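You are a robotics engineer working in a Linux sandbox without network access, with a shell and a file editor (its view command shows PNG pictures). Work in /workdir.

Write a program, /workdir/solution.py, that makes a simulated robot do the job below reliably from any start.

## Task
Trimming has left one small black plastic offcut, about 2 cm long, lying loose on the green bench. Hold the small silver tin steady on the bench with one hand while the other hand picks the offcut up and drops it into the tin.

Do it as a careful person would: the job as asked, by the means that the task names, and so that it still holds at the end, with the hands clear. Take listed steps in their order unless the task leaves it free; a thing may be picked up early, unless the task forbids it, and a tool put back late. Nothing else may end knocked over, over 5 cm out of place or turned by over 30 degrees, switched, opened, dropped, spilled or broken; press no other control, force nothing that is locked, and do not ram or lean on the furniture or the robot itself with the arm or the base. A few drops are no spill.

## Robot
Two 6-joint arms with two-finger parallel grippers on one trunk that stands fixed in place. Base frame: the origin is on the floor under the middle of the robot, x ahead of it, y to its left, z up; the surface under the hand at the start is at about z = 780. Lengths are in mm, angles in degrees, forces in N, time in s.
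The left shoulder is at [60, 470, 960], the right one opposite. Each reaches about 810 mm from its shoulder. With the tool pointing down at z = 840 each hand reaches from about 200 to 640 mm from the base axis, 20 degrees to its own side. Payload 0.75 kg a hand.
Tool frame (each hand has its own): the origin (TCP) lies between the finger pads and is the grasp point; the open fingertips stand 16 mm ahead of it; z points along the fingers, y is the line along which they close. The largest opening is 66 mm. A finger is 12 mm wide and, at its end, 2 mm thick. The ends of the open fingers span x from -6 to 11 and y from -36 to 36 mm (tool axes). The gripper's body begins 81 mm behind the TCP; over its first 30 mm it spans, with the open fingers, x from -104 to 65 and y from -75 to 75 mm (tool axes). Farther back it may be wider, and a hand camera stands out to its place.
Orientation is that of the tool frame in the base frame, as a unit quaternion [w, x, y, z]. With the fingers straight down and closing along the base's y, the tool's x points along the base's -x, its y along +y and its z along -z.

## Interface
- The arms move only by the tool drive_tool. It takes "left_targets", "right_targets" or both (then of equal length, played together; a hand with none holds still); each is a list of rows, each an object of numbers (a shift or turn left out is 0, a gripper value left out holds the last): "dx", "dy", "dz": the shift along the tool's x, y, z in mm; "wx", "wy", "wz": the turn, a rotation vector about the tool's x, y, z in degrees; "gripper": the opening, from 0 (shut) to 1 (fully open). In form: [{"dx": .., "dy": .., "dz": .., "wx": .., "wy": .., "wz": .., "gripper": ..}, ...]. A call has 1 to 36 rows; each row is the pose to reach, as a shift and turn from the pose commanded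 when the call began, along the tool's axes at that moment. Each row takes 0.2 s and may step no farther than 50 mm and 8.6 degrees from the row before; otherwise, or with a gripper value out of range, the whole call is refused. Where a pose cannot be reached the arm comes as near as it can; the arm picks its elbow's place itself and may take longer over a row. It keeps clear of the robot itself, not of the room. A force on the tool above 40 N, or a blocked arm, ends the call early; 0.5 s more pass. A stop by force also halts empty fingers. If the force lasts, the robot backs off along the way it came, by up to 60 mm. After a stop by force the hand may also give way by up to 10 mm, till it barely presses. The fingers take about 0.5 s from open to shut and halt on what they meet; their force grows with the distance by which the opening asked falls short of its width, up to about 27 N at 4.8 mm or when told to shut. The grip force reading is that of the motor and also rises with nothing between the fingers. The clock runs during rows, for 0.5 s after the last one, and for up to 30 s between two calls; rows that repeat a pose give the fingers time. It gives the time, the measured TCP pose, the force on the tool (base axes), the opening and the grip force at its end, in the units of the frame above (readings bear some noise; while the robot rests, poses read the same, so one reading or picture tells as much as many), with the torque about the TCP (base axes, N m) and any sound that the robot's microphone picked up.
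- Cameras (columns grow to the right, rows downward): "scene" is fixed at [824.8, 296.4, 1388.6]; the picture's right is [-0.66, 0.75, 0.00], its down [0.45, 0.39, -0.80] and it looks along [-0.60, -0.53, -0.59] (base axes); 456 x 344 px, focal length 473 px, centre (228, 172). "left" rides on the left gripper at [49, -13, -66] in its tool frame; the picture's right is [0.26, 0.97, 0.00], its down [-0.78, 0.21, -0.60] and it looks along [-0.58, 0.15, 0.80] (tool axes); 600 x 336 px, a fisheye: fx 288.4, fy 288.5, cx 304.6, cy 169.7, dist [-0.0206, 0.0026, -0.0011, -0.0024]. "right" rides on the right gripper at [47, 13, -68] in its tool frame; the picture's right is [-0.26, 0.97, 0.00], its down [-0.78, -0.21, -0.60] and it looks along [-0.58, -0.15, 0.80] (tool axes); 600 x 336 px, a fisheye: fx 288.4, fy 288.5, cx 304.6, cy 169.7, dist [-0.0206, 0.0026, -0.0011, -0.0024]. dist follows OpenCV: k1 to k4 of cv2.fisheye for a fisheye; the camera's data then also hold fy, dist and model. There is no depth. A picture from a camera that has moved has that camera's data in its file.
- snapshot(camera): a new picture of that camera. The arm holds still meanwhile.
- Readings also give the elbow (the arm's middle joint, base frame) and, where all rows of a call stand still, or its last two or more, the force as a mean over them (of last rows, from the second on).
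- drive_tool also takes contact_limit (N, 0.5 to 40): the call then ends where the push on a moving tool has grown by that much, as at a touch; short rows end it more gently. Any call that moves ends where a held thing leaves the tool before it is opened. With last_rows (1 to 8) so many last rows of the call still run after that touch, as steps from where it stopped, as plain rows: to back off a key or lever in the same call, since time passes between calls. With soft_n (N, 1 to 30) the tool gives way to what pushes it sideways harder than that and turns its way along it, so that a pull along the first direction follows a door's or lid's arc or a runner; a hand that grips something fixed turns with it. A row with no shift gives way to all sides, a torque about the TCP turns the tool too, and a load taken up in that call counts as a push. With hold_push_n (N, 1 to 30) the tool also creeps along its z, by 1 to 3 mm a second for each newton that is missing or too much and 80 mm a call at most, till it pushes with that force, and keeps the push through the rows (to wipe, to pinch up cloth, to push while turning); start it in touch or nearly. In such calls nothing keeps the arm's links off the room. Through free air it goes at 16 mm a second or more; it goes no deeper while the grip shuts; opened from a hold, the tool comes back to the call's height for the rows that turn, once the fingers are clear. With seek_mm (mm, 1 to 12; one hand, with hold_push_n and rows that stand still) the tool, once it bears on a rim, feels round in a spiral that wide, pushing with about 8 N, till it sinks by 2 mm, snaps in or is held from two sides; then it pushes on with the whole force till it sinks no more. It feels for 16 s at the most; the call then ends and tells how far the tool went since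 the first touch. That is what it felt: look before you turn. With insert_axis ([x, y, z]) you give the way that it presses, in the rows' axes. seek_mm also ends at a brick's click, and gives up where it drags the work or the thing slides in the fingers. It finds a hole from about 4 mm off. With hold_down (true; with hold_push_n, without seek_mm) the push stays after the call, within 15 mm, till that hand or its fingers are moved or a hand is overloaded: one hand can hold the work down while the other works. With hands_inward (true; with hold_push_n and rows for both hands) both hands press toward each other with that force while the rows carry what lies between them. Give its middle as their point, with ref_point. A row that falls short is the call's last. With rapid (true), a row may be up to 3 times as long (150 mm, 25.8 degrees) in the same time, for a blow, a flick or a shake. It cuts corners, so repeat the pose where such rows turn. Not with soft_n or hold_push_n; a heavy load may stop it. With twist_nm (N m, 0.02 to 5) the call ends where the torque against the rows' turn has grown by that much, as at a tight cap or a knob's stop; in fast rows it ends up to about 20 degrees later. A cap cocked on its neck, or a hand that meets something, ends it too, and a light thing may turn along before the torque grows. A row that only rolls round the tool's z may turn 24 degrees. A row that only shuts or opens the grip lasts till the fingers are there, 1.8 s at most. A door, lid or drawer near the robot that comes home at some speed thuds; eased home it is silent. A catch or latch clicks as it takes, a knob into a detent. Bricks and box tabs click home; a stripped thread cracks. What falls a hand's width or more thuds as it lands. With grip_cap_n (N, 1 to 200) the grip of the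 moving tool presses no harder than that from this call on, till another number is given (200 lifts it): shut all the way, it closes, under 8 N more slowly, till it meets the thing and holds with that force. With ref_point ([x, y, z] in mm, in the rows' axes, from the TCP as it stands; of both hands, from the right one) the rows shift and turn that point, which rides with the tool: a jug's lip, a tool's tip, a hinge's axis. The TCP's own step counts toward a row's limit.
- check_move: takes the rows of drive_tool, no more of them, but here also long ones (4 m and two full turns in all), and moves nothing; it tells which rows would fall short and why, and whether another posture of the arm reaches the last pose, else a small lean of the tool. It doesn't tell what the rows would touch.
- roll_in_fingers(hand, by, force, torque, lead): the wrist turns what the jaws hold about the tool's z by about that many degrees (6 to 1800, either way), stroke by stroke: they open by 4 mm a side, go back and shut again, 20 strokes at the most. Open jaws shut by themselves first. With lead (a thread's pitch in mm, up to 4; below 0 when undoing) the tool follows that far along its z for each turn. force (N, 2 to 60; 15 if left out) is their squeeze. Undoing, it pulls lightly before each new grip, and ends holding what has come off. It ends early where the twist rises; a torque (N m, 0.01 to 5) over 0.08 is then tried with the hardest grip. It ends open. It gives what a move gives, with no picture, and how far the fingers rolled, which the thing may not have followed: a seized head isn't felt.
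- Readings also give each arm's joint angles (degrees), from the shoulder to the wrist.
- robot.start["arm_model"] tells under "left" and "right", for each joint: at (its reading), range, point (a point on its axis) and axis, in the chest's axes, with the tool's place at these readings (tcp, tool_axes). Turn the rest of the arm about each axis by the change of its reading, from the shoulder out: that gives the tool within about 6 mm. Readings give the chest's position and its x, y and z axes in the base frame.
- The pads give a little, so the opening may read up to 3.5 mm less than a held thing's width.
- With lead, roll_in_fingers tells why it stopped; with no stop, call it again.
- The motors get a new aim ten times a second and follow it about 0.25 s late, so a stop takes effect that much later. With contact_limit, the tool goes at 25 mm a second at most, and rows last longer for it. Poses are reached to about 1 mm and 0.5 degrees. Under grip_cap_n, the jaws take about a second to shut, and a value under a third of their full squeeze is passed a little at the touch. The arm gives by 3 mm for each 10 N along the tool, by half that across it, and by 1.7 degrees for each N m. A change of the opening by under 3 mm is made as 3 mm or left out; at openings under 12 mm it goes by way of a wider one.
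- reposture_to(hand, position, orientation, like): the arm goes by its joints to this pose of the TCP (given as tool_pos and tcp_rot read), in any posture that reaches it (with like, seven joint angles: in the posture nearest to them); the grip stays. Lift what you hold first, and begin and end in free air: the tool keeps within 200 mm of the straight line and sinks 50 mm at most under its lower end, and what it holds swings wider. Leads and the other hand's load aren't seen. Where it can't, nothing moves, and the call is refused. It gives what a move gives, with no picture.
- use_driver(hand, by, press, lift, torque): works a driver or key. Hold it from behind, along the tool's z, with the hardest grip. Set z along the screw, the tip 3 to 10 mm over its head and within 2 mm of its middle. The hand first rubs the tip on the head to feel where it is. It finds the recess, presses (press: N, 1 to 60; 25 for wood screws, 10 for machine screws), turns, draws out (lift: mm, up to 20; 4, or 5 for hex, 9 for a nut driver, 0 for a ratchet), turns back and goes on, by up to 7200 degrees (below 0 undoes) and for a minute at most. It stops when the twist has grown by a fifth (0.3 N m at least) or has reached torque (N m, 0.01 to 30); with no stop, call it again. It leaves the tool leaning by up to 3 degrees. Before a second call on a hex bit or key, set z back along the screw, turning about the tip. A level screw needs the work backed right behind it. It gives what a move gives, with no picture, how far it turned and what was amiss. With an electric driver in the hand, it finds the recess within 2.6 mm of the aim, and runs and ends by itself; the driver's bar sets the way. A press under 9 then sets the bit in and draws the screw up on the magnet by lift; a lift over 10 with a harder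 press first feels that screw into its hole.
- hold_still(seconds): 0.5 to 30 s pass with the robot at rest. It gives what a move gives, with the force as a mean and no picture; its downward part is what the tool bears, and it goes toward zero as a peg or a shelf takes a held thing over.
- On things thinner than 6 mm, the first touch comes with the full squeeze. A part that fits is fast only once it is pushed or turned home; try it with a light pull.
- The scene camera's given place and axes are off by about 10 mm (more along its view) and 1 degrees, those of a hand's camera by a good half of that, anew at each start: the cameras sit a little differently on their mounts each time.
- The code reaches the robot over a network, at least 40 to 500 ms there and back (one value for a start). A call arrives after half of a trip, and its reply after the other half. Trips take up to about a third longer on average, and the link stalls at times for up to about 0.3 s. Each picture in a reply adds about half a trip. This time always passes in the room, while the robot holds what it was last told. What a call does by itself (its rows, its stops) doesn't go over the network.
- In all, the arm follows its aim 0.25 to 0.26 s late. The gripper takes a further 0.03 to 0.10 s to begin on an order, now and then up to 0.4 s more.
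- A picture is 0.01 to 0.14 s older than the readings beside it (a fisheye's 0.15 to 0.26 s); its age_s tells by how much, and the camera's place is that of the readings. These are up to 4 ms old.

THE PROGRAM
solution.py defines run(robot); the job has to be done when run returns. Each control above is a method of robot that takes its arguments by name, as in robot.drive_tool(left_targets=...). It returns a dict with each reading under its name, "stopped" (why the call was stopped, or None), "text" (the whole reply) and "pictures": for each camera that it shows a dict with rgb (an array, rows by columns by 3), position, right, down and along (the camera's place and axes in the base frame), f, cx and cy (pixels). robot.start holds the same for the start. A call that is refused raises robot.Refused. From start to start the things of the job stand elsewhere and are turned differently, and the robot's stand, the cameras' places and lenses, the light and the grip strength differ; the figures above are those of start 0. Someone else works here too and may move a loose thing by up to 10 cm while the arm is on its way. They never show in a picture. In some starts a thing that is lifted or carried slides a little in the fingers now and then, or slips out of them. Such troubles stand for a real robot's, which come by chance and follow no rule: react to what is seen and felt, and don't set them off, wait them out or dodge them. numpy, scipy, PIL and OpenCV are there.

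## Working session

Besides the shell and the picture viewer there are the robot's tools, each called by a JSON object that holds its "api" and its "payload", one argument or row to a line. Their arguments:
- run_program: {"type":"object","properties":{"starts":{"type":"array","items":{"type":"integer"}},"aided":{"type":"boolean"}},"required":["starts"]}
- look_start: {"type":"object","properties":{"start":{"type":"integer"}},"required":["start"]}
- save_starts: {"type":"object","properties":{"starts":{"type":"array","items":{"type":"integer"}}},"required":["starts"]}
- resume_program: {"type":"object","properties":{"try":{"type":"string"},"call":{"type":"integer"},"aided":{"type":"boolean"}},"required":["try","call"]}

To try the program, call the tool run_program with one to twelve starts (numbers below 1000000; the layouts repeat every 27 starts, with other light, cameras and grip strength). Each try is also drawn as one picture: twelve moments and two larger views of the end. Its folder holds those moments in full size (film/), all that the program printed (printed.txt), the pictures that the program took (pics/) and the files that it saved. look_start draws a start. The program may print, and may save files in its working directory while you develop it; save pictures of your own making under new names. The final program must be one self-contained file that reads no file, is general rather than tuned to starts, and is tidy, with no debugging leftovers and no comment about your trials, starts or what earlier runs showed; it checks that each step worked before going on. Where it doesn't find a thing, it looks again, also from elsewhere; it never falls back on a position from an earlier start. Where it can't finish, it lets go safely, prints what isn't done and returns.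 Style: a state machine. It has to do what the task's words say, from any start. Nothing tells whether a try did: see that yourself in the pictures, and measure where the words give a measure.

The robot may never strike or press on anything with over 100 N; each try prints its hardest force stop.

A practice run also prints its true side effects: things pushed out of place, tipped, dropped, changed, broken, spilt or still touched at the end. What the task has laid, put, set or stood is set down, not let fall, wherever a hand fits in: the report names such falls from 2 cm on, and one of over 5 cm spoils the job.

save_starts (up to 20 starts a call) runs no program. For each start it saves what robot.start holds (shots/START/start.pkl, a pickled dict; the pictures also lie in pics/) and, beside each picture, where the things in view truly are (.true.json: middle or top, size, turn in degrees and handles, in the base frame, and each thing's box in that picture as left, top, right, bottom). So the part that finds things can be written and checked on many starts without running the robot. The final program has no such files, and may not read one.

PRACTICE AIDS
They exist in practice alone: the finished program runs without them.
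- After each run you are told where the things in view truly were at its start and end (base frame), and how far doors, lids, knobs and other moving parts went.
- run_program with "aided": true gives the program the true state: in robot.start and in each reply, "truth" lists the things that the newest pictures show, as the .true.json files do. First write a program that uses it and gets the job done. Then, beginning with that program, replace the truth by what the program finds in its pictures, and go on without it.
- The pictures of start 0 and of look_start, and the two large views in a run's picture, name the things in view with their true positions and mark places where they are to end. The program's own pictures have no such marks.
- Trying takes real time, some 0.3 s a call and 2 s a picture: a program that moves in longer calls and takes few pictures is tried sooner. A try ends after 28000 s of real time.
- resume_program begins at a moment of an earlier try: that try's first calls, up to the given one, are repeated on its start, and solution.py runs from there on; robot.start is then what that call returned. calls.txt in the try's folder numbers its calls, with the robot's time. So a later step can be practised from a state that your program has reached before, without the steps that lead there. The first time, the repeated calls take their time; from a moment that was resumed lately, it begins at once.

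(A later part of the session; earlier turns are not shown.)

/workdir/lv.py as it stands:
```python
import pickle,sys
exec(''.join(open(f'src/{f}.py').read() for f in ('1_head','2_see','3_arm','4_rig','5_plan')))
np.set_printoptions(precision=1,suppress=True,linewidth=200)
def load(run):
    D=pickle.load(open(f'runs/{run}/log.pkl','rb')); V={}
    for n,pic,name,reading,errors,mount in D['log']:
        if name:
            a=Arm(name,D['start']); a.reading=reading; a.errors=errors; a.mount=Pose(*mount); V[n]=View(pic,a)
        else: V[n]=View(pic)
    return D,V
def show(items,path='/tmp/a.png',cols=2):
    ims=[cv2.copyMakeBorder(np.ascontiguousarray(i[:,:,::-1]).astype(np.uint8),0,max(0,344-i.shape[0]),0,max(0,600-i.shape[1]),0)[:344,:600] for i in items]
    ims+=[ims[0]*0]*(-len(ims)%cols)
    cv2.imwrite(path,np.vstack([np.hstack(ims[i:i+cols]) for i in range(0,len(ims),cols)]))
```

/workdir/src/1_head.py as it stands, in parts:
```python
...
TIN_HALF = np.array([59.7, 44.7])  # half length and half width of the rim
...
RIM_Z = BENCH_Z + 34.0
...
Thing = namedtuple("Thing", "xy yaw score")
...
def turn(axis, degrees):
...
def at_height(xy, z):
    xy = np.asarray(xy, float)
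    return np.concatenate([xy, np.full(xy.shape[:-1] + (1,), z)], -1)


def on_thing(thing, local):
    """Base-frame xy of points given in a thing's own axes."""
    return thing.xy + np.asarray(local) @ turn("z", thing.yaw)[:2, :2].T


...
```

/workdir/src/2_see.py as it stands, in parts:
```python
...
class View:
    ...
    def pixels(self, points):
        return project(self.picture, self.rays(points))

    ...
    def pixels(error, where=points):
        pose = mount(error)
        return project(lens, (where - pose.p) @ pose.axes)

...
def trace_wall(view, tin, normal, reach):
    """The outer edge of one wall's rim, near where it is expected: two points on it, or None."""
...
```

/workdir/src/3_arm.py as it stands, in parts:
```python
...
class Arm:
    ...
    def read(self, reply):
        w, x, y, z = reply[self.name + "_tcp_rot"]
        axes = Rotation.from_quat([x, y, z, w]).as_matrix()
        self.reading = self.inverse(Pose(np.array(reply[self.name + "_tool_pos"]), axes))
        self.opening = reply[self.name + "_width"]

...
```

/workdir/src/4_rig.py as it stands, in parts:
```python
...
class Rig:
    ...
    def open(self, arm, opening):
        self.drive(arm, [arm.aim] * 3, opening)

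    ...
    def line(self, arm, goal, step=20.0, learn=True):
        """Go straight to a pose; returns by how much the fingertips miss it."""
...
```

```bash
cd /workdir && grep -n contact_limit runs/00[34]*/solution.py; cut -c1-260 runs/004_start5/printed.txt | head -70
```

```text
runs/003_start5/solution.py:39:    b.move('right',[o[0],o[1],790],ori(oy),28,step=2,contact_limit=3); b.snap('right','touch')
runs/004_start5/solution.py:45:        b.move(h,[396,-165,785],R,step=2,contact_limit=lim); b.wait(h)
   wait t 1.2 cmd [ 280.9  -73.5 1073.4] err [ 0.1  0.2 -0.4] [ 0.1  0.  -0. ] F [3.0, 5.2, 4.2] [4.19, 8.08, 5.81] w 65.9 0.0 
r move n=7 t 3.3 cmd [ 386. -168.  900.] err [0.6 2.2 9.6] [ 0.8 -0.5  0.1] F [2.5, 2.9, 6.1] None w 65.9 0.2 
   wait t 4.6 cmd [ 386. -168.  900.] err [0.9 1.9 8.7] [ 0.9 -0.5  0.1] F [1.2, 2.6, 6.9] [1.77, 2.73, 6.87] w 65.9 0.2 
   wait t 5.9 cmd [ 386. -168.  900.] err [0.9 1.9 8.7] [ 0.9 -0.5  0.1] F [1.7, 2.6, 6.5] [1.82, 3.05, 6.6] w 65.9 0.1 
   wait t 8.6 cmd [ 386. -168.  900.] err [0.9 1.9 8.7] [ 0.9 -0.5  0.1] F [2.3, 3.1, 6.8] [1.77, 2.8, 6.66] w 65.9 0.1 
r move n=2 t 9.8 cmd [ 386. -168.  840.] err [2.3 3.9 9.6] [ 0.9 -0.5  0.1] F [1.7, 1.8, 5.7] None w 65.9 0.1 
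   wait t 11.1 cmd [ 386. -168.  840.] err [2.6 3.9 8.8] [ 0.9 -0.5  0.1] F [2.4, 2.6, 6.9] [2.61, 2.51, 6.66] w 65.9 0.0 
   wait t 12.4 cmd [ 386. -168.  840.] err [2.6 3.9 8.8] [ 0.9 -0.5  0.1] F [2.3, 2.3, 6.4] [2.67, 2.77, 6.66] w 65.9 0.1 
   wait t 15.1 cmd [ 386. -168.  840.] err [2.6 3.9 8.8] [ 0.9 -0.5  0.1] F [3.6, 2.4, 6.6] [2.56, 2.56, 6.62] w 65.9 0.0 
r move n=6 t 17.1 cmd [ 386. -168.  900.] err [ -3.2  -1.8 -14.9] [-0.9  1.5  0.1] F [-1.2, -0.8, -8.9] None w 65.9 0.0 
   wait t 18.4 cmd [ 386. -168.  900.] err [ -3.2  -1.9 -14.9] [-0.9  1.5  0.1] F [-1.4, -0.3, -10.7] [-0.81, -0.44, -10.17] w 65.9 0.1 
   wait t 19.6 cmd [ 386. -168.  900.] err [ -3.2  -1.9 -14.9] [-0.9  1.5  0.1] F [-0.9, 0.0, -10.5] [-0.51, -0.7, -10.03] w 65.9 0.1 
r move n=5 t 21.4 cmd [ 386. -168.  840.] err [1.8 3.3 6.4] [ 0.9 -0.5  0.1] F [2.0, 2.1, 6.4] [2.26, 2.62, 6.14] w 65.9 0.1 
   wait t 22.7 cmd [ 386. -168.  840.] err [1.8 3.3 6.4] [ 0.9 -0.5  0.1] F [2.6, 3.0, 7.1] [2.04, 2.22, 6.27] w 65.9 0.2 
r move n=3 t 24.0 cmd [ 396. -168.  840.] err [-2.   0.9  3.3] [ 0.7 -0.2  0.2] F [-13.6, -12.1, 0.1] [-13.26, -11.03, 0.74] w 65.9 0.1 
   wait t 25.3 cmd [ 396. -168.  840.] err [-2.   0.9  3.3] [ 0.7 -0.2  0.2] F [-14.4, -12.4, -0.2] [-13.71, -11.26, 0.71] w 65.9 0.1 
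r move n=3 t 26.7 cmd [ 396. -165.  840.] err [-0.5 -0.6  3.3] [ 0.6 -0.2  0.2] F [-12.5, -13.5, 0.0] [-12.82, -12.59, 0.29] w 65.9 0.1 
   wait t 28.0 cmd [ 396. -165.  840.] err [-0.4 -0.5  3.3] [ 0.6 -0.2  0.2] F [-12.1, -12.1, 0.5] [-12.91, -12.44, 0.52] w 65.9 0.0 
r move n=3 t 29.4 cmd [ 396. -165.  838.] err [-1.  -0.8  3.4] [0.5 0.  0.2] F [-11.0, -11.6, 2.2] [-11.72, -11.06, 1.76] w 65.9 0.0 
   wait t 30.7 cmd [ 396. -165.  838.] err [-1.  -0.8  3.4] [0.5 0.  0.2] F [-12.4, -11.8, 1.1] [-11.91, -11.34, 2.06] w 65.9 0.1 
r move n=6 t 32.6 cmd [ 396. -165.  812.] err [2.3 3.1 8.1] [ 1.  -0.6  0.2] F [2.4, 2.7, 5.9] [2.99, 2.17, 5.96] w 0.0 26.1 
   wait t 33.9 cmd [ 396. -165.  812.] err [2.3 3.  8.1] [ 1.  -0.6  0.2] F [3.1, 1.4, 5.6] [2.89, 2.39, 6.26] w 0.0 25.5 
r move n=3 t 35.3 cmd [ 396. -165.  806.] err [2.4 3.  7.8] [ 1.1 -0.7  0.2] F [4.1, 2.5, 6.2] [3.38, 2.42, 6.2] w 0.0 25.8 
r move n=3 t 36.7 cmd [ 396. -165.  804.] err [2.4 3.  7.1] [ 1.  -0.6  0.2] F [1.9, 0.2, 5.1] [1.09, 0.53, 6.15] w 0.0 26.1 
r move n=3 t 38.1 cmd [ 396. -165.  802.] err [2.3 2.9 7.5] [ 1.  -0.5  0.2] F [1.6, 0.2, 5.7] [1.37, 0.23, 6.04] w 0.0 25.8 
r move n=3 t 39.5 cmd [ 396. -165.  800.] err [2.6 3.3 7.9] [ 1.  -0.5  0.2] F [1.4, -0.6, 6.1] [1.41, 0.3, 6.03] w 0.0 25.5 
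r move n=3 t 40.9 cmd [ 396. -165.  798.] err [3.  3.4 8. ] [ 1.1 -0.7  0.2] F [2.9, 2.5, 7.4] [3.45, 2.36, 6.12] w 0.0 25.6 
r move n=3 t 42.3 cmd [ 396. -165.  796.] err [2.4 3.2 7.4] [ 1.  -0.6  0.2] F [2.6, 1.6, 5.2] [1.41, 0.91, 5.95] w 0.0 26.0 
r move n=3 t 43.9 cmd [ 396. -165.  794.] err [3.1 3.8 8.4] [ 1.1 -0.7  0.2] F [2.5, 3.1, 6.0] [3.18, 1.98, 6.18] w 0.0 25.5 
r move n=3 t 45.2 cmd [ 396. -165.  792.] err [2.8 3.8 8.5] [ 1.1 -0.7  0.2] F [3.9, 3.1, 5.4] [3.34, 2.25, 6.11] w 0.0 25.3 
r move n=3 t 46.6 cmd [ 396. -165.  790.] err [2.7 3.4 8.6] [ 1.1 -0.7  0.2] F [3.9, 2.9, 6.1] [3.55, 2.3, 6.59] w 0.0 25.8 
r move n=3 t 48.0 cmd [ 396. -165.  788.] err [2.8 3.4 9.8] [ 1.1 -0.7  0.2] F [3.8, 2.8, 7.9] [3.4, 2.05, 8.64] w 0.0 25.9 
r move n=3 t 49.4 cmd [ 396. -165.  790.] err [2.8 3.4 7.8] [ 1.1 -0.7  0.2] F [4.1, 3.1, 7.6] [3.74, 1.87, 7.38] w 0.0 25.7 
r move n=3 t 50.8 cmd [ 396. -165.  792.] err [2.8 3.4 5.8] [ 1.1 -0.7  0.2] F [-1.2, -3.3, 3.6] [-1.32, -2.18, 4.04] w 0.0 25.7 
r move n=3 t 52.1 cmd [ 396. -165.  794.] err [2.8 3.4 3.8] [ 1.1 -0.7  0.2] F [-2.1, -2.9, 3.1] [-1.51, -2.12, 2.62] w 0.0 25.9 
r move n=3 t 54.5 cmd [ 396. -165.  796.] err [-0.8 -0.1  1.8] [0.1 0.3 0.2] F [-3.1, -2.1, -3.4] [-0.29, 0.32, -0.54] w 0.0 26.2 
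r move n=3 t 55.9 cmd [ 396. -165.  798.] err [-1.9 -0.7 -0.1] [-0.1  0.7  0.2] F [-7.1, -4.2, -5.1] [-5.97, -5.04, -5.06] w 0.0 26.1 
r move n=3 t 57.3 cmd [ 396. -165.  800.] err [-2.1 -0.9 -2. ] [-0.2  0.7  0.2] F [-6.5, -6.3, -4.8] [-5.72, -5.49, -5.18] w 0.0 25.6 
r move n=3 t 58.7 cmd [ 396. -165.  810.] err [-3.3 -2.2 -7.7] [-0.7  1.3  0.2] F [0.6, 1.5, -9.3] [-0.82, -0.82, -9.97] w 0.0 25.8 
r move n=13 t 61.7 cmd [ 396. -165.  785.] err [ 1.4  2.1 17.2] [ 0.6 -0.1  0.2] F [-3.6, -2.7, -1.1] None w 0.0 26.5 stopped in row 11 (right hand): the force on the tool changed by as mu
   wait t 63.0 cmd [ 397.4 -162.9  802.2] err [0. 0. 0.] [-0.1 -0.  -0. ] F [2.3, 2.2, 0.4] [0.82, 0.48, -0.51] w 0.0 25.8 
r move n=4 t 64.6 cmd [ 396. -165.  815.] err [ -4.2  -3.4 -12.7] [-1.   1.5 -0.3] F [2.5, 3.5, -9.8] [3.62, 2.8, -8.85] w 0.0 25.7 
r move n=15 t 67.2 cmd [ 396. -165.  785.] err [ 0.2  0.5 17.1] [ 0.1  0.3 -0.3] F [1.0, -0.3, 0.4] None w 0.0 25.8 stopped in row 9 (right hand): the force on the tool changed by as muc
   wait t 68.5 cmd [ 396.2 -164.5  802.1] err [0. 0. 0.] [0. 0. 0.] F [0.9, 0.1, -0.3] [1.29, 0.32, -0.73] w 0.0 25.4 
r move n=4 t 70.2 cmd [ 396. -165.  815.] err [ -2.1  -3.5 -11.9] [-1.1  0.8  0.1] F [8.7, 7.7, -8.0] [9.44, 6.92, -8.33] w 0.0 26.1 
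r move n=15 t 74.0 cmd [ 396. -165.  785.] err [ 2.2  1.7 12.9] [ 0.3 -0.8  0.2] F [-2.5, -1.5, 0.9] None w 0.0 25.4 stopped in row 15 (right hand): the force on the tool changed by as mu
   wait t 75.3 cmd [ 398.2 -163.3  797.9] err [0. 0. 0.] [0. 0. 0.] F [-1.7, -2.0, 1.9] [-2.44, -1.74, 1.09] w 0.0 25.9 
r move n=4 t 76.9 cmd [ 396. -165.  815.] err [ -4.   -3.7 -13.1] [-1.1  1.   0.3] F [0.3, 2.0, -9.9] [1.51, 1.88, -9.28] w 0.0 26.3 
r move n=3 t 78.2 cmd [ 396. -165.  805.] err [-1.7 -1.6 -3.1] [-0.6  0.3  0.3] F [1.3, 1.4, -2.7] [0.82, 1.48, -1.46] w 0.0 25.5 
push t 80.6 cmd [ 396. -165.  805.] err [ 2.6  2.7 -7.2] [ 0.6 -0.9  0.3] F [2.2, 1.4, 15.7] [-0.2, 0.35, 5.37] w 0.0 26.2 
   wait t 81.9 cmd [ 396. -165.  805.] err [ 2.6  2.7 -7.2] [ 0.6 -0.9  0.3] F [1.7, 1.9, 14.6] [2.29, 2.28, 15.18] w 0.0 25.0 
```

```bash
cd /workdir && cut -c1-250 runs/010_start12/printed.txt | grep -v grips | sed -n 1,100p
```

```text
== find_tin t 0.0 call 0
== measure t 0.0 call 0
   travel r [ 250. -330. 1020.] miss [-3.  -0.2  0.3] q [  37.  102. -110.   -0.   82.    7.] gaps [184. 179. 353. 243.]
   travel l [ 349.    34.9 1006. ] miss [ 0.3  1.9 -1. ] q [-56.  52. -53.  -0.  80.  -0.] gaps [168. 216. 282. 221.]
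   sighting 3 True guess 1.00 walls 4 [407.8 -33.2] 125.0 misfit 0.4 truth [409.0, -39.0, 797.0] -145.0 [-0.1  0.1 -0.2  1.7  1.1  0.4 -0.   0.   0. ] mount 1.00
   travel l [403.   37.3 942.5] miss [-0.7  1.8 -0.4] q [-51.  52. -65.  -2.  57.  75.] gaps [ 95. 212. 241. 242.]
   sighting 5 True guess 1.00 walls 4 [411.6 -31.3] 126.1 misfit 0.3 truth [409.0, -39.0, 797.0] -145.0 [-0.1  0.1 -0.3  2.2  0.9 -0.7 -0.1  0.  -0. ] mount 1.00
   travel l [347.1  -2.3 942.5] miss [-0.9  1.1  0.9] q [-59.  51. -64.   2.  57. -75.] gaps [ 96. 186. 266. 215.]
   sighting 8 True guess 1.00 walls 4 [410.7 -30.4] 125.9 misfit 0.7 truth [409.0, -39.0, 797.0] -145.0 [-0.1  0.2 -0.3  2.2  1.2 -0.3 -0.1  0.  -0. ] mount 1.00
   travel l [ 250.  330. 1020.] miss [-2.4  1.7  2.7] q [ -36.  103. -110.   -0.   82.   -6.] gaps [186. 182. 352. 505.]
   travel r [ 372.7  -78.  1015.5] miss [-1.6 -1.2 -0.8] q [ 52.  49. -44.  -0.  95.   0.] gaps [178. 239. 247. 263.]
   sighting 11 True guess 0.96 walls 4 [407.  -33.6] 125.6 misfit 0.3 truth [409.0, -39.0, 797.0] -145.0 [-0.  -0.3  0.3  1.2 -0.7  2.2 -0.   0.   0. ] mount 1.00
   travel r [345.5 -58.6 938.3] miss [ 0.4 -3.1 -4.4] q [ 56.  60. -81.  -2.  51.  75.] gaps [ 87. 177. 269. 278.]
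   sighting 13 True guess 0.99 walls 4 [407.7 -33.4] 125.7 misfit 0.6 truth [409.0, -39.0, 797.0] -145.0 [ 0.2 -0.  -0.1  1.  -1.   2.3  0.2 -0.1  0. ] mount 1.00
   travel r [397.2 -98.9 938.3] miss [ 0.2 -2.1 -2.2] q [ 47.  60. -80.   1.  51. -75.] gaps [ 89. 203. 246. 299.]
   sighting 16 True guess 0.97 walls 4 [406.  -34.9] 125.6 misfit 1.0 truth [409.0, -39.0, 797.0] -145.0 [ 0.4 -0.  -0.   0.8 -0.5  2.8  0.1 -0.4  0.1] mount 1.00
== find_offcut t 33.1 call 16
   travel r [ 264.4 -244.4  910. ] miss [ 0.5 -1.4  1. ] q [  48.   82. -112.   -1.   59.    0.] gaps [ 74.  92. 351. 426.]
   offcut 18 (array([ 289.2, -215.6]), 68, np.float64(0.95)) truth [291.0, -218.0, 783.0] 68.0
== make_plan t 37.2 call 18
   plan left (58, (array([ 58.4, -11.2]), 797.0, 270, -30), (0, -10), (array([-32.,  17.]), 810.0, 0, 34))
   plan right None
== hold_tin t 37.2 call 18
   travel r [ 250. -330. 1020.] miss [-1.4 -1.9  1.6] q [  36.  102. -110.   -0.   82.    6.] gaps [185. 181. 351. 504.]
   travel l [390.4  25.7 859.5] miss [ 0.5 -1.1 -0.3] q [-43.  26. -39. -30.  85. -74.] gaps [ 26. 195. 177. 308.]
   sighting 21 False guess 1.00 walls - [406.  -34.9] 125.6 misfit 1.0 truth [409.0, -39.0, 797.0] -145.0 [-0.7 -0.   0.   2.2  1.3 -0.5 -0.1 -0.  -0. ] mount 1.00
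hold_tin: the tin is no longer where it was
== recover t 44.5 call 21
== find_tin t 44.5 call 21
   travel l [ 334.8   69.  1014.4] miss [-0.7  1.2  0.3] q [-56.  60. -63.   0.  77.  -0.] gaps [178. 214. 298. 253.]
== measure t 49.0 call 23
   travel l [364.7  26.2 963.6] miss [-1.   0.6  1. ] q [-56.  48. -53.  -0.  75.   0.] gaps [128. 201. 268. 221.]
   sighting 25 True guess 1.00 walls 4 [406.9 -35.7] 125.5 misfit 0.3 truth [409.0, -39.0, 797.0] -145.0 [-0.7 -0.2  0.4  2.2  1.4 -0.5 -0.1 -0.  -0. ] mount 1.00
== find_offcut t 51.3 call 25
   travel l [ 250.  330. 1020.] miss [-1.5  2.7  2.3] q [ -36.  103. -110.   -0.   82.   -6.] gaps [186. 182. 352. 508.]
   travel r [ 236.  -274.7 1027.9] miss [-0.1 -1.4 -1.4] q [  48.   97. -104.   -0.   83.    0.] gaps [190. 180. 379. 442.]
   travel r [ 269. -239.  910.] miss [ 1.1 -1.2 -1.1] q [  48.   80. -111.   -0.   60.    0.] gaps [ 72.  94. 344. 424.]
   offcut 30 (array([ 290. , -215.4]), 68, np.float64(0.95)) truth [291.0, -218.0, 783.0] 68.0
== make_plan t 58.3 call 30
   plan left (55, (array([ 58.4, -11.2]), 797.0, 270, -30), (0, 0), (array([-32.,  17.]), 810.0, 0, 34))
   plan right None
== hold_tin t 58.3 call 30
   travel r [ 250. -330. 1020.] miss [-0.9  0.1  0.3] q [  37.  102. -110.   -0.   82.    7.] gaps [184. 180. 351. 506.]
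   travel l [391.4  25.  859.5] miss [-0.9 -0.6 -0.7] q [-43.  27. -39. -29.  85. -74.] gaps [ 26. 194. 178. 307.]
   sighting 33 True guess 0.32 walls 4 [407.1 -37.5] 125.8 misfit 0.5 truth [409.0, -39.0, 797.0] -145.0 [-0.7 -0.4  0.7  2.1  1.5 -0.7  0.  -0.  -0. ] mount 1.00
   line l tip [382.   16.4 797. ] miss [-1.   0.5  0.3] rot [-0.3  0.3 -0.4] F [1.3, 0.4, 4.7] lag [ 0.6  0.6 -1.5 -0.2]
   shut l width 2.4 tip [380.4  16.7 796.2] F [-4.7, 5.9, 3.7]
   line l tip [380.4  16.7 793.2] miss [-0.  -0.1  2.8] rot [-0.   0.   0.1] F [5.1, -2.6, 7.2] lag [ 0.6  0.6 -1.5 -0.2]
== pick t 73.7 call 37
   travel r [ 291.4 -212.1  861.5] miss [ 1.7 -0.4 -1.1] q [  48.   69. -107.   -0.   52.  -20.] gaps [ 24. 101. 326. 125.]
   offcut 39 (array([ 289.8, -217.2]), 69, np.float64(0.99)) truth [291.0, -218.0, 783.0] 68.0
   line r tip [ 289.8 -217.2  812.5] miss [0.1 0.2 0.3] rot [ 0.4  0.3 -0.2] F [0.7, 1.5, 6.1] lag [ 0.5  0.7 -1.5 -0.2]
   line r tip [ 289.8 -217.2  790. ] miss [ 0.5 -2.5  0.6] rot [ 0.3 -0.  -0. ] F [0.5, 2.3, 6.1] lag [ 0.8  0.4 -1.5 -0.3]
   line r tip [ 289.8 -217.2  790. ] miss [-0.3 -0.9 -0.9] rot [0.1 0.2 0.2] F [-7.9, -9.5, 2.6] lag [ 0.8  0.3 -1.5 -0.4]
   line r tip [ 289.8 -217.2  777. ] miss [0.4 0.2 2.3] rot [ 0.2 -0.2  0.2] F [1.8, -0.8, 13.7] lag [ 0.8  0.3 -1.5 -0.4]
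   line r tip [ 289.8 -217.2  774. ] miss [0.6 0.2 5.3] rot [ 0.2 -0.2  0. ] F [-2.0, -3.5, 20.9] lag [ 0.8  0.3 -1.5 -0.4]
   shut r width 15.2 tip [ 289.7 -216.   779.1] F [-3.8, -2.6, 23.0]
pick: the fingers missed the offcut
== recover t 89.5 call 45
   line r tip [ 289.7 -216.   835. ] miss [-0.8 -0.   0.6] rot [-0.  -0.1  0.1] F [0.3, 0.5, -10.0] lag [ 0.8  0.3 -1.3 -0.5]
== find_offcut t 91.3 call 46
   travel r [ 236.2 -276.1 1027.9] miss [-0.9  0.3  3.3] q [  48.   97. -103.   -0.   83.    0.] gaps [194. 184. 380. 293.]
   travel r [ 268.3 -240.3  910. ] miss [-3.4  2.1 -1.3] q [  48.   80. -111.    0.   59.   -0.] gaps [ 72.  90. 350. 182.]
   offcut 50 (array([ 289.4, -217. ]), 68, np.float64(0.96)) truth [291.0, -218.0, 783.0] 68.0
== make_plan t 95.4 call 50
   plan left (40, (array([ 58.4, -11.2]), 797.0, 270, -30), (0, 0), (array([-32.,  17.]), 810.0, 0, 34))
== pick t 95.4 call 50
   travel r [ 290.8 -213.6  861.5] miss [ 0.7  1.3 -0.8] q [  48.   69. -107.   -0.   52.  -20.] gaps [ 24.  91. 328. 126.]
   offcut 52 (array([ 289.7, -217.3]), 68, np.float64(0.98)) truth [291.0, -218.0, 783.0] 68.0
   line r tip [ 289.7 -217.3  812.5] miss [-0.4  1.3 -0.7] rot [-0.3 -0.1  0. ] F [0.8, 1.6, 6.9] lag [ 0.6  0.4 -1.3 -0.5]
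   line r tip [ 289.7 -217.3  790. ] miss [ 1.1 -0.9  0.1] rot [ 0.2  0.1 -0.1] F [1.2, 1.6, 6.8] lag [ 0.7  0.4 -1.3 -0.5]
   line r tip [ 289.7 -217.3  777. ] miss [ 0.2 -0.1  2.2] rot [0.1 0.2 0.5] F [2.9, 2.3, 18.7] lag [ 0.7  0.4 -1.3 -0.5]
   line r tip [ 289.7 -217.3  774. ] miss [0.4 0.1 5.2] rot [ 0.3 -0.3 -0.1] F [0.9, -0.4, 26.0] lag [ 0.7  0.4 -1.3 -0.5]
   shut r width 17.2 tip [ 289.1 -216.8  779.2] F [-0.6, 0.5, 26.9]
pick: the fingers missed the offcut
== recover t 111.7 call 57
   line l tip [379.3  15.8 835.7] miss [-1.4  0.8 -2.3] rot [ 0.   0.  -0.2] F [2.4, -2.0, -8.6] lag [ 0.6  0.4 -1.3 -1. ]
   line r tip [ 288.4 -216.3  835. ] miss [ 0.1 -0.2 -1.7] rot [ 0.2 -0.   0.2] F [-0.2, 0.1, -9.9] lag [ 0.6  0.4 -1.4 -0.6]
== find_tin t 116.4 call 60
   travel l [ 250.  330. 1020.] miss [-0.7  0.8  1.9] q [ -36.  103. -110.   -0.   82.   -6.] gaps [185. 185. 351. 401.]
   travel r [ 357.3  -99.6 1027.9] miss [-2.3 -0.8  1.2] q [ 51.  55. -52.  -0.  94.  -0.] gaps [193. 238. 263. 277.]
== measure t 122.1 call 63
   travel r [383.5 -70.8 969.1] miss [-2.1  1.3  0.4] q [ 51.  46. -48.  -0.  88.  -0.] gaps [133. 219. 237. 261.]
   sighting 65 True guess 0.97 walls 4 [406.7 -37.8] 125.9 misfit 0.9 truth [409.0, -39.0, 797.0] -144.0 [ 0.1  0.2 -0.3  0.8 -0.5  2.6  0.2 -0.3  0.1] mount 1.00
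== find_offcut t 124.3 call 65
   travel r [ 236.1 -276.3 1027.9] miss [-3.3  2.1  0.8] q [  48.   97. -104.    0.   83.    0.] gaps [192. 182. 382. 440.]
   travel r [ 264.7 -239.8  910. ] miss [ 2.2 -2.2  2.1] q [  48.   81. -111.    0.   60.   -1.] gaps [ 76.  94. 348. 423.]
   offcut 69 (array([ 285. , -216.2]), 69, np.float64(0.95)) truth [287.0, -217.0, 783.0] 69.0
== make_plan t 129.6 call 69
   plan left (55, (array([ 58.4, -11.2]), 797.0, 270, -30), (0, 0), (array([-32.,  17.]), 810.0, 0, 34))
   plan right None
== hold_tin t 129.6 call 69
   travel r [ 250. -330. 1020.] miss [-2.4 -0.1  4. ] q [  37.  102. -109.    0.   83.    6.] gaps [187. 183. 352. 504.]
   travel l [390.7  22.7 859.5] miss [-0.5 -0.3  4.1] q [-43.  27. -39. -29.  85. -74.] gaps [ 30. 194. 179. 304.]
   sighting 72 False guess 0.86 walls - [406.7 -37.8] 125.9 misfit 0.9 truth [344.0, -40.0, 797.0] -142.0 [-0.7 -0.5  0.8  2.1  1.5 -0.7  0.  -0.  -0. ] mount 1.00
hold_tin: the tin is no longer where it was
== recover t 137.0 call 72
== find_tin t 137.0 call 72
   travel l [ 335.7   66.3 1014.4] miss [-0.4 -0.1 -0.5] q [-56.  60. -62.   0.  77.   0.] gaps [177. 214. 297. 247.]
== measure t 141.4 call 74
```

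```bash
cd /workdir && cut -c1-250 runs/010_start12/printed.txt | grep -v grips | sed -n 100,160p; grep -E 'sighting|^[a-z_]+: ' runs/010_start17/printed.txt | cut -c1-230; sed -n 38,50p runs/004_start5/solution.py
```

```text
== measure t 141.4 call 74
   travel l [317.8   4.2 974. ] miss [-1.9  0.1  3.7] q [-61.  41. -38.   0.  93.  -0.] gaps [141. 172. 305. 169.]
   sighting 76 True guess 1.00 walls 4 [374.2 -17.7] 132.2 misfit 1.1 truth [344.0, -40.0, 797.0] -142.0 [ 3.1 -0.3  0.5  2.1  1.4 -0.4 -0.1 -0.1 -0. ] mount 1.00
== find_offcut t 143.7 call 76
   travel l [ 250.  330. 1020.] miss [-1.9  1.3  2.8] q [ -36.  103. -110.   -0.   82.   -6.] gaps [186. 182. 352. 496.]
   travel r [ 232.2 -275.8 1027.9] miss [-1.4  1.1  1.1] q [  49.   97. -104.   -0.   83.   -0.] gaps [192. 181. 385. 439.]
   travel r [ 244.  -230.1  910. ] miss [-1.9  0.2 -0.7] q [  53.   82. -113.    0.   59.    0.] gaps [ 73.  74. 377. 405.]
   offcut 81 (array([ 264.4, -204.6]), 75, np.float64(0.95)) truth [287.0, -217.0, 783.0] 69.0
== make_plan t 150.7 call 81
   plan left (53, (array([26.2, 43.4]), 797.0, 0, -30), (0, 0), (array([0., 0.]), 798.0, 0, 46))
   plan right None
== hold_tin t 150.7 call 81
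   travel r [ 250. -330. 1020.] miss [-2.   1.2  3.8] q [  37.  102. -109.    0.   83.    6.] gaps [187. 183. 352. 504.]
   travel l [316.8 -19.1 859.5] miss [ 2.  -1.8  6.3] q [-66.  49. -80.  18.  31. 149.] gaps [ 33.  75. 338. 237.]
   sighting 85 True guess 1.08 walls 3 [374.  -17.8] 132.3 misfit 0.7 truth [344.0, -40.0, 797.0] -142.0 [ 3.  -0.2  0.4  2.1  1.3 -0.4 -0.  -0.  -0. ] mount 1.00
   line l tip [324.3 -27.6 797. ] miss [0.4 0.4 2.5] rot [0.2 0.5 0.5] F [-1.0, -1.5, 5.0] lag [ 0.9  0.1 -1.2 -1.1]
   shut l width 2.4 tip [325.1 -26.2 797.6] F [-0.7, 3.4, 3.8]
   line l tip [325.1 -26.2 794.6] miss [ 0.5 -0.5  3. ] rot [-0.2  0.2  0. ] F [-4.8, 5.3, 9.5] lag [ 0.9  0.1 -1.2 -1.1]
== pick t 172.9 call 89
   travel r [ 265.3 -201.1  861.5] miss [1.8 2.1 1.1] q [  53.   70. -108.   -0.   51.  -23.] gaps [ 26.  77. 352.  64.]
   offcut 91 (array([ 265.5, -204.5]), 75, np.float64(0.97)) truth [287.0, -217.0, 783.0] 69.0
   line r tip [ 265.5 -204.5  812.5] miss [-0.9 -0.2 -0.9] rot [0.  0.1 0.1] F [-1.1, -0.6, 5.9] lag [ 0.6  0.3 -1.5 -0.7]
   line r tip [ 265.5 -204.5  790. ] miss [-0.1  0.5  0.7] rot [-0.   0.   0.2] F [1.0, 1.7, 6.5] lag [ 0.6  0.4 -1.5 -0.6]
   line r tip [ 265.5 -204.5  777. ] miss [0.7 0.9 3.2] rot [-0.   0.   0.2] F [-2.1, 0.5, 16.4] lag [ 0.6  0.4 -1.5 -0.6]
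   line r tip [ 265.5 -204.5  774. ] miss [0.8 0.9 6.1] rot [ 0.1 -0.   0.2] F [-0.4, 1.5, 28.0] lag [ 0.6  0.4 -1.5 -0.6]
   shut r width 19.2 tip [ 266.  -203.3  780.1] F [-2.5, 0.7, 27.4]
pick: the fingers missed the offcut
== give_up t 188.7 call 96
   line l tip [325.1 -27.2 835.7] miss [ 2.  -0.2  0.8] rot [ 0.5 -0.1  0.1] F [-0.2, 1.1, -9.4] lag [ 0.9  0.2 -1.4 -0.6]
   line r tip [ 266.  -203.3  835. ] miss [0.9 0.1 2.3] rot [ 0.3  0.2 -0.3] F [-0.5, 1.9, -9.3] lag [ 0.6  0.4 -1.4 -0.4]
Not done: the offcut has not been seen in the tin.
end t 193.4 calls 99 cpu 23
   sighting 3 True guess 1.00 walls 4 [318.2 150.9] 133.8 misfit 0.6 truth [313.0, 148.0, 797.0] -137.0 [ 0.1  0.4  0.4 -2.9 -0.3 -0.1  0.1 -0.  -0. ] mount 1.00
   sighting 5 True guess 0.95 walls 4 [313.3 138. ] 133.6 misfit 0.2 truth [313.0, 148.0, 797.0] -137.0 [ 0.2  0.2  0.1 -4.6 -1.5  0.7  0.1 -0.1  0. ] mount 1.00
   sighting 8 True guess 1.00 walls 4 [311.7 138.3] 132.8 misfit 0.6 truth [313.0, 148.0, 797.0] -137.0 [ 0.2  0.1  0.3 -4.8 -1.1  1.6 -0.1 -0.3  0. ] mount 1.00
   sighting 11 True guess 1.00 walls 4 [316.1 142.4] 133.6 misfit 0.3 truth [313.0, 148.0, 797.0] -137.0 [-0.1 -0.  -0.3 -1.5  0.2 -0.4  0.  -0.  -0. ] mount 1.00
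   sighting 13 True guess 1.00 walls 4 [316.5 143.6] 133.6 misfit 0.5 truth [313.0, 148.0, 797.0] -137.0 [ 0.1  0.2 -0.8 -1.7 -0.3 -0.1  0.  -0.1  0. ] mount 1.00
   sighting 16 True guess 1.00 walls 4 [316.7 143.8] 133.6 misfit 0.3 truth [313.0, 148.0, 797.0] -137.0 [ 0.1  0.2 -0.9 -1.7 -0.4 -0.2  0.1 -0.1  0. ] mount 1.00
   sighting 21 False guess 0.28 walls - [316.7 143.8] 133.6 misfit 0.3 truth [356.0, 226.0, 797.0] -136.0 [ 1.2  0.4 -0.  -4.7 -1.2  1.7 -0.2 -0.3  0. ] mount 1.00
hold_tin: the tin is no longer where it was
   sighting 25 True guess 1.00 walls 4 [359.5 221.3] 134.2 misfit 0.3 truth [356.0, 226.0, 797.0] -136.0 [ 1.2  0.3  0.1 -4.7 -1.1  1.7 -0.2 -0.3  0. ] mount 1.00
   sighting 31 False guess 0.26 walls - [359.5 221.3] 134.2 misfit 0.3 truth [356.0, 226.0, 797.0] -136.0 [ 1.2  0.3  0.1 -4.7 -1.1  1.7 -0.2 -0.3  0. ] mount 1.00
hold_tin: the tin is no longer where it was
   sighting 35 True guess 0.98 walls 4 [359.6 221.2] 134.2 misfit 0.5 truth [356.0, 226.0, 797.0] -136.0 [ 1.2  0.2  0.1 -4.7 -1.1  1.8 -0.2 -0.3  0. ] mount 1.00
   sighting 45 True guess 0.49 walls 3 [359.5 220.5] 134.2 misfit 1.2 truth [356.0, 226.0, 797.0] -136.0 [ 1.2  0.3  0.1 -4.8 -1.2  1.6 -0.1 -0.3  0. ] mount 1.00
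   sighting 66 True guess 0.99 walls 4 [358.9 220.6] 134.0 misfit 1.0 truth [354.0, 226.0, 797.0] -136.0 [ 1.2  0.3 -0.  -4.8 -1.3  1.6 -0.1 -0.3  0. ] mount 1.00
    b.move(h,[396,-168,840],R,hold=2); b.wait(h)
    b.move(h,[396,-165,840],R,hold=2); b.wait(h)
    b.move(h,[396,-165,838],R,hold=2); b.wait(h)
    b.move(h,[396,-165,812],R,0,step=8,hold=2); b.wait(h)
    for z in np.arange(806,786,-2.): b.move(h,[396,-165,z],R,hold=2)
    for z in (790,792,794,796,798,800,810): b.move(h,[396,-165,z],R,hold=2)
    for lim in (4,6,9):
        b.move(h,[396,-165,785],R,step=2,contact_limit=lim); b.wait(h)
        b.move(h,[396,-165,815],R,step=10,hold=2)
    b.move(h,[396,-165,805],R,step=10,hold=2)
    b.last=robot.drive_tool(right_targets=[{}]*8,hold_push_n=4); b.rep(h,'push'); b.wait(h)
```

```bash
cd /workdir && python - <<'E'
exec(open('lv.py').read())
D,V=load('010_start12')
print(sorted(V))
ims=[]
for n,tin in ((21,Thing(np.array([406,-34.9]),125.6,1)),(33,Thing(np.array([406.9,-35.7]),125.5,1))):
    v=V[n]; im=v.rgb.astype(np.uint8).copy()
    for normal in ([1.0, 0.0], [-1.0, 0.0], [0.0, 1.0], [0.0, -1.0]):
        e=trace_wall(v,tin,np.array(normal),8.0)
        nn=np.array(normal); al=nn[::-1]*TIN_HALF*0.8
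        p=v.pixels(at_height(on_thing(tin,np.array([nn*TIN_HALF-al,nn*TIN_HALF+al])),RIM_Z)).round().astype(int)
        cv2.line(im,tuple(p[0].tolist()),tuple(p[1].tolist()),(0,0,255),1)
        print(n,normal,None if e is None else ((e[:,:2]-tin.xy)@turn('z',tin.yaw)[:2,:2]))
        if e is not None:
            p=v.pixels(e).round().astype(int); cv2.line(im,tuple(p[0].tolist()),tuple(p[1].tolist()),(255,0,0),1)
    ims.append(im)
show(ims+[V[n].rgb for n in sorted(V) if n>72][:4])
E
```

```text
[3, 5, 8, 11, 13, 16, 18, 21, 23, 25, 28, 30, 33, 39, 48, 50, 52, 63, 65, 67, 69, 72, 74, 76, 79, 81, 85, 91]
21 [1.0, 0.0] [[ 58.3 -21.7]
 [ 58.3  20.3]]
21 [-1.0, 0.0] [[-60.3  21.7]
 [-60.4 -20.3]]
21 [0.0, 1.0] [[13.7 46.6]
 [38.9 46.6]]
21 [0.0, -1.0] [[ 39.2 -43. ]
 [-39.8 -38. ]]
33 [1.0, 0.0] [[ 59.1 -21.7]
 [ 59.   20.3]]
33 [-1.0, 0.0] [[-59.8  21.7]
 [-60.  -20.3]]
33 [0.0, 1.0] [[12.  45.9]
 [38.6 45.8]]
33 [0.0, -1.0] [[ 40.6 -43.6]
 [ 16.8 -43.4]]
```

View /tmp/a.png

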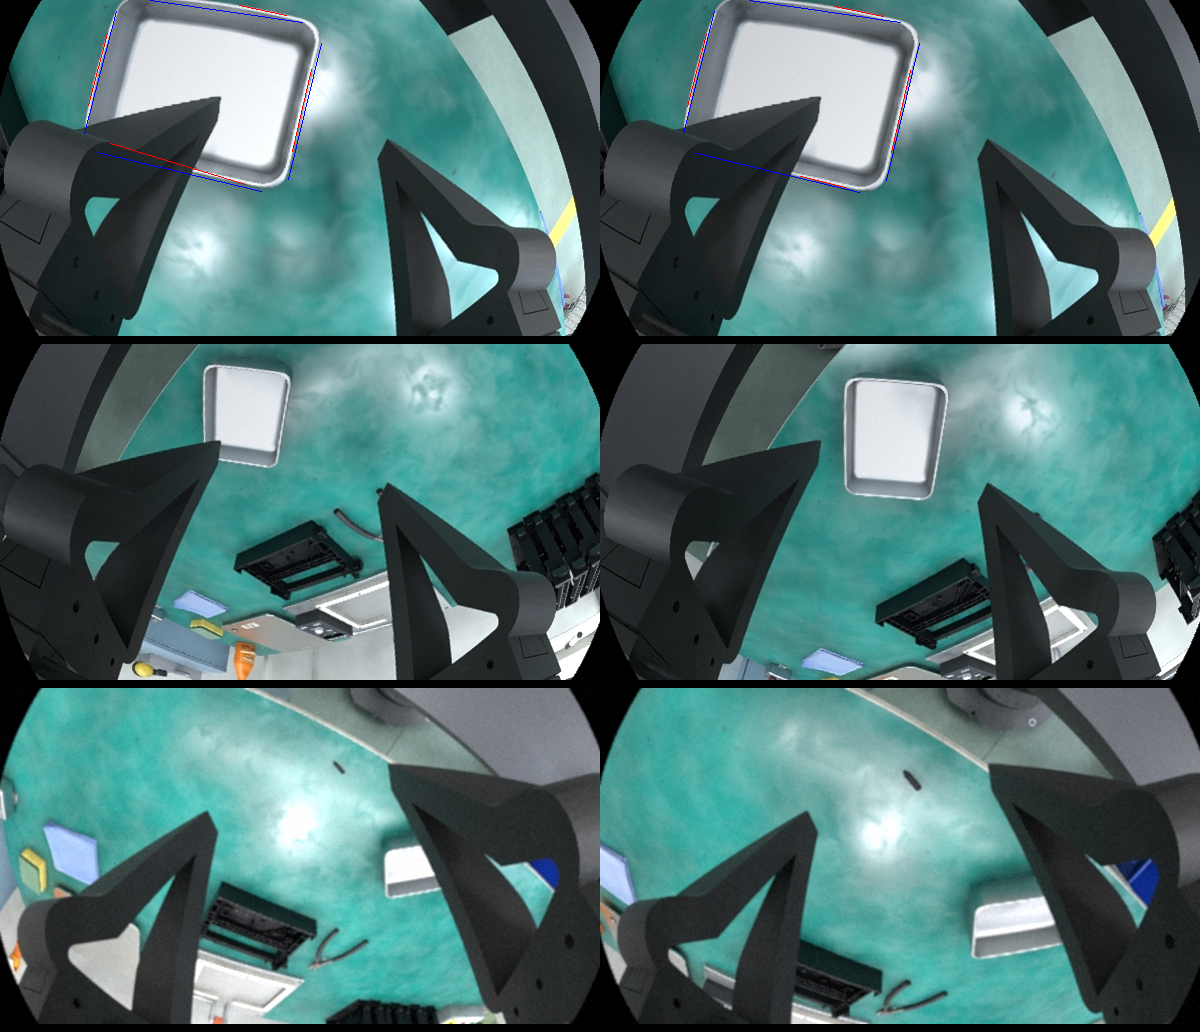

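```bash
cd /workdir && cp solution.py /tmp/keep_solution.py && cat > solution.py <<'E'
import numpy as np
def run(robot):
    def show(tag, r): print(tag, r['left_tool_pos'], r['right_tool_pos'], r['stopped'])
    show('start', robot.start)
    show('down', robot.drive_tool(right_targets=[{'dz':40},{'dz':80},{'dz':120},{'dz':160},{'dz':160},{'dz':160}]))
    show('up40', robot.drive_tool(right_targets=[{'dz':-20},{'dz':-40},{'dz':-40},{'dz':-40}]))
    show('up20', robot.drive_tool(right_targets=[{'dz':-10},{'dz':-20},{'dz':-20},{'dz':-20}]))
    show('leftup', robot.drive_tool(left_targets=[{'dz':-10},{'dz':-20},{'dz':-20}]))
    r = robot.drive_tool(left_targets=[{'dz':10},{'dz':20},{'dz':30}], contact_limit=0.5)
    show('leftstop', r); print(r['text'])
    show('up20', robot.drive_tool(right_targets=[{'dz':-10},{'dz':-20},{'dz':-20},{'dz':-20}]))
    show('up20', robot.drive_tool(right_targets=[{'dz':-10},{'dz':-20},{'dz':-20},{'dz':-20}]))
    r = robot.drive_tool(right_targets=[{'dx':-45*i} for i in range(1,14)])
    show('far', r); print(r['text'])
    show('back', robot.drive_tool(right_targets=[{'dx':20},{'dx':40},{'dx':40},{'dx':40}]))
E
grep -h -B1 'shut r\|shut l' runs/0{08,09,10}*/printed.txt | grep -B1 'width [4-9]\|width 1[0-9]' | grep -v '^--' | cut -c1-150 | head -60
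```

```text
   line r tip [386.6 -68.  777.5] miss [ 0.3 -0.9  1.9] rot [ 0.1  0.1 -0.2] F [-16.1, -17.4, 3.9] lag [ 0.4  0.8 -0.8  0.1]
   shut r width 4.3 squeeze 14.6 tip [386.1 -68.2 779.2] F [-12.8, -13.5, 4.6]
   line r tip [ 533.9 -215.5  774.9] miss [1.6 0.1 6.8] rot [ 0.5 -0.1  0.4] F [-21.1, -15.2, 10.9] lag [ 0.   1.5 -1.6 -0.1]
   shut r width 4.2 squeeze 13.1 tip [ 536.6 -213.3  781.7] F [-4.4, -2.7, 11.3]
   line r tip [ 374.2 -237.6  774. ] miss [-0.4 -0.7  5.1] rot [ 0.  -0.1 -0. ] F [-18.2, -14.4, 16.5] lag [ 0.3  0.7 -1.6 -0.2]
   shut r width 4.2 squeeze 14.0 tip [ 375.4 -237.7  778.9] F [-8.5, -7.1, 16.5]
   line r tip [391.2 -38.5 774.9] miss [-0.3  0.   6.6] rot [ 0. -0.  0.] F [-1.1, -3.1, 13.1] lag [ 0.4  0.6 -1.5 -0.2]
   shut r width 4.3 squeeze 11.0 tip [390.9 -38.4 781.5] F [-8.2, -10.8, 12.2]
   line r tip [332.8  44.8 774. ] miss [1.  0.4 4.9] rot [ 0.4  0.2 -0.2] F [10.5, 21.9, 14.6] lag [ 0.6  0.7 -2.  -0.3]
   shut r width 4.3 squeeze 13.1 tip [333.5  44.3 778.8] F [-1.5, -2.1, 10.3]
   line r tip [489.3 -64.2 774.9] miss [ 0.2 -0.5  4.1] rot [-0.2  0.2 -0.2] F [-20.6, -18.5, 8.1] lag [ 0.4  0.3 -1.5 -0.4]
   shut r width 4.7 squeeze 12.3 tip [490.8 -63.6 778.8] F [12.1, 8.9, 13.3]
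   line l tip [531.1 120.3 776.5] miss [ 2.3 -2.6  6.5] rot [-0.3 -0.6  0.1] F [7.2, -2.1, 9.3] lag [ 0.3  0.5 -1.6 -0.3]
   shut l width 18.4 squeeze 10.1 tip [530.7 117.  782.6] F [-0.6, 0.6, 11.8]
   line r tip [278.1 -66.3 774. ] miss [0.3 0.9 5.4] rot [ 0.  -0.  -0.1] F [0.3, -1.0, 15.3] lag [ 1.   0.2 -1.4 -0.3]
   shut r width 4.5 tip [273.7 -65.7 779.4] F [-2.0, -2.4, 20.2]
   line r tip [ 263.  -230.9  774. ] miss [0.5 0.2 5.3] rot [ 0.1 -0.   0.2] F [0.8, 0.1, 25.8] lag [ 0.7  0.6 -1.5 -0.2]
   shut r width 17.9 tip [ 263.2 -231.6  779.1] F [-1.1, -5.1, 26.8]
   line r tip [ 263. -231.  774.] miss [0.8 1.4 5.2] rot [-0.2 -0.1 -0.2] F [-0.2, 2.0, 29.5] lag [ 0.9  0.5 -1.3 -0.4]
   shut r width 15.1 tip [ 262.9 -232.3  779. ] F [-5.7, -8.1, 31.5]
   line r tip [ 263.6 -230.6  774. ] miss [1.  0.4 5.1] rot [-0.2  0.  -0.1] F [0.9, 1.1, 24.1] lag [ 0.8  0.4 -1.2 -0.4]
   shut r width 17.6 tip [ 263.9 -231.7  779.2] F [-2.1, -5.3, 27.4]
   line r tip [ 263.4 -230.8  774. ] miss [-0.2 -1.   5.2] rot [ 0.1  0.2 -0.2] F [0.3, -1.3, 26.7] lag [ 0.8  0.5 -1.1 -0.4]
   shut r width 19.6 tip [ 263.2 -232.   779. ] F [-1.7, -3.9, 27.1]
   line r tip [ 289.8 -217.2  774. ] miss [0.6 0.2 5.3] rot [ 0.2 -0.2  0. ] F [-2.0, -3.5, 20.9] lag [ 0.8  0.3 -1.5 -0.4]
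   shut r width 15.2 tip [ 289.7 -216.   779.1] F [-3.8, -2.6, 23.0]
   line r tip [ 289.7 -217.3  774. ] miss [0.4 0.1 5.2] rot [ 0.3 -0.3 -0.1] F [0.9, -0.4, 26.0] lag [ 0.7  0.4 -1.3 -0.5]
   shut r width 17.2 tip [ 289.1 -216.8  779.2] F [-0.6, 0.5, 26.9]
   line r tip [ 265.5 -204.5  774. ] miss [0.8 0.9 6.1] rot [ 0.1 -0.   0.2] F [-0.4, 1.5, 28.0] lag [ 0.6  0.4 -1.5 -0.6]
   shut r width 19.2 tip [ 266.  -203.3  780.1] F [-2.5, 0.7, 27.4]
   line r tip [ 427.7 -183.1  774. ] miss [0.1 0.1 7. ] rot [ 0.4 -0.1  0.1] F [-7.6, -6.4, 15.3] lag [ 0.5  0.5 -1.5 -0.3]
   shut r width 4.2 tip [ 425.4 -182.6  781.2] F [-3.5, -2.3, 18.2]
   line r tip [ 448.6 -161.4  774. ] miss [ 1.2 -0.4  8.3] rot [ 0.2 -0.4  0.2] F [0.7, -0.8, 17.1] lag [ 0.4  0.7 -1.5 -0.2]
   shut r width 4.5 tip [ 449.7 -161.3  782.3] F [-9.2, -7.1, 16.2]
   line r tip [328.1  16.9 774. ] miss [0.3 0.9 5.8] rot [-0.4 -0.   0.1] F [10.4, 15.4, 13.3] lag [ 0.7  0.7 -1.5 -0.2]
   shut r width 4.5 tip [328.1  16.1 779.9] F [-2.5, -5.6, 13.3]
   line r tip [ 301.2 -240.5  774. ] miss [ 1.  -1.   5.2] rot [-0.1  0.  -0.1] F [0.2, -1.5, 21.8] lag [ 0.6  0.7 -1.5 -0.2]
   shut r width 4.4 tip [ 302.3 -240.   779. ] F [-4.7, -5.1, 18.0]
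   line r tip [513.3 -62.2 775.7] miss [3.4 2.5 6.2] rot [ 0.8 -0.5 -0.4] F [-20.7, -14.3, 4.0] lag [-1.1  2.2 -2.8  1.2]
   shut r width 4.4 tip [518.2 -59.  781.9] F [-19.8, -14.5, 2.7]
   line r tip [ 541.6 -218.3  774. ] miss [ 0.2 -0.3  6.2] rot [0.1 0.1 0. ] F [-5.7, -4.1, 13.1] lag [ 0.3  0.6 -1.6 -0.2]
   shut r width 4.4 tip [ 543.2 -220.9  780. ] F [-1.7, -2.7, 13.7]
   line r tip [ 482.9 -325.   774. ] miss [0.5 0.2 5.4] rot [-0.1 -0.1 -0. ] F [-4.3, -0.8, 12.2] lag [ 0.2  0.3 -1.6 -0.2]
   shut r width 4.7 tip [ 482.1 -324.6  779.2] F [-2.2, -1.5, 17.1]
   line r tip [ 535.3 -307.3  774. ] miss [0.7 0.5 5.6] rot [0.1 0.1 0.1] F [4.7, 3.0, 13.9] lag [ 0.4  0.3 -1.5 -0.3]
   shut r width 4.4 tip [ 537.2 -311.3  779.5] F [-13.5, -5.4, 13.3]
   line r tip [ 373.5 -101.1  774. ] miss [ 1.4 -0.2  5.8] rot [-0.4 -0.2  0.2] F [4.4, 4.0, 17.9] lag [ 0.4  0.7 -1.5 -0.2]
   shut r width 4.5 tip [ 373.8 -102.9  779.8] F [-3.4, -6.3, 17.9]
```

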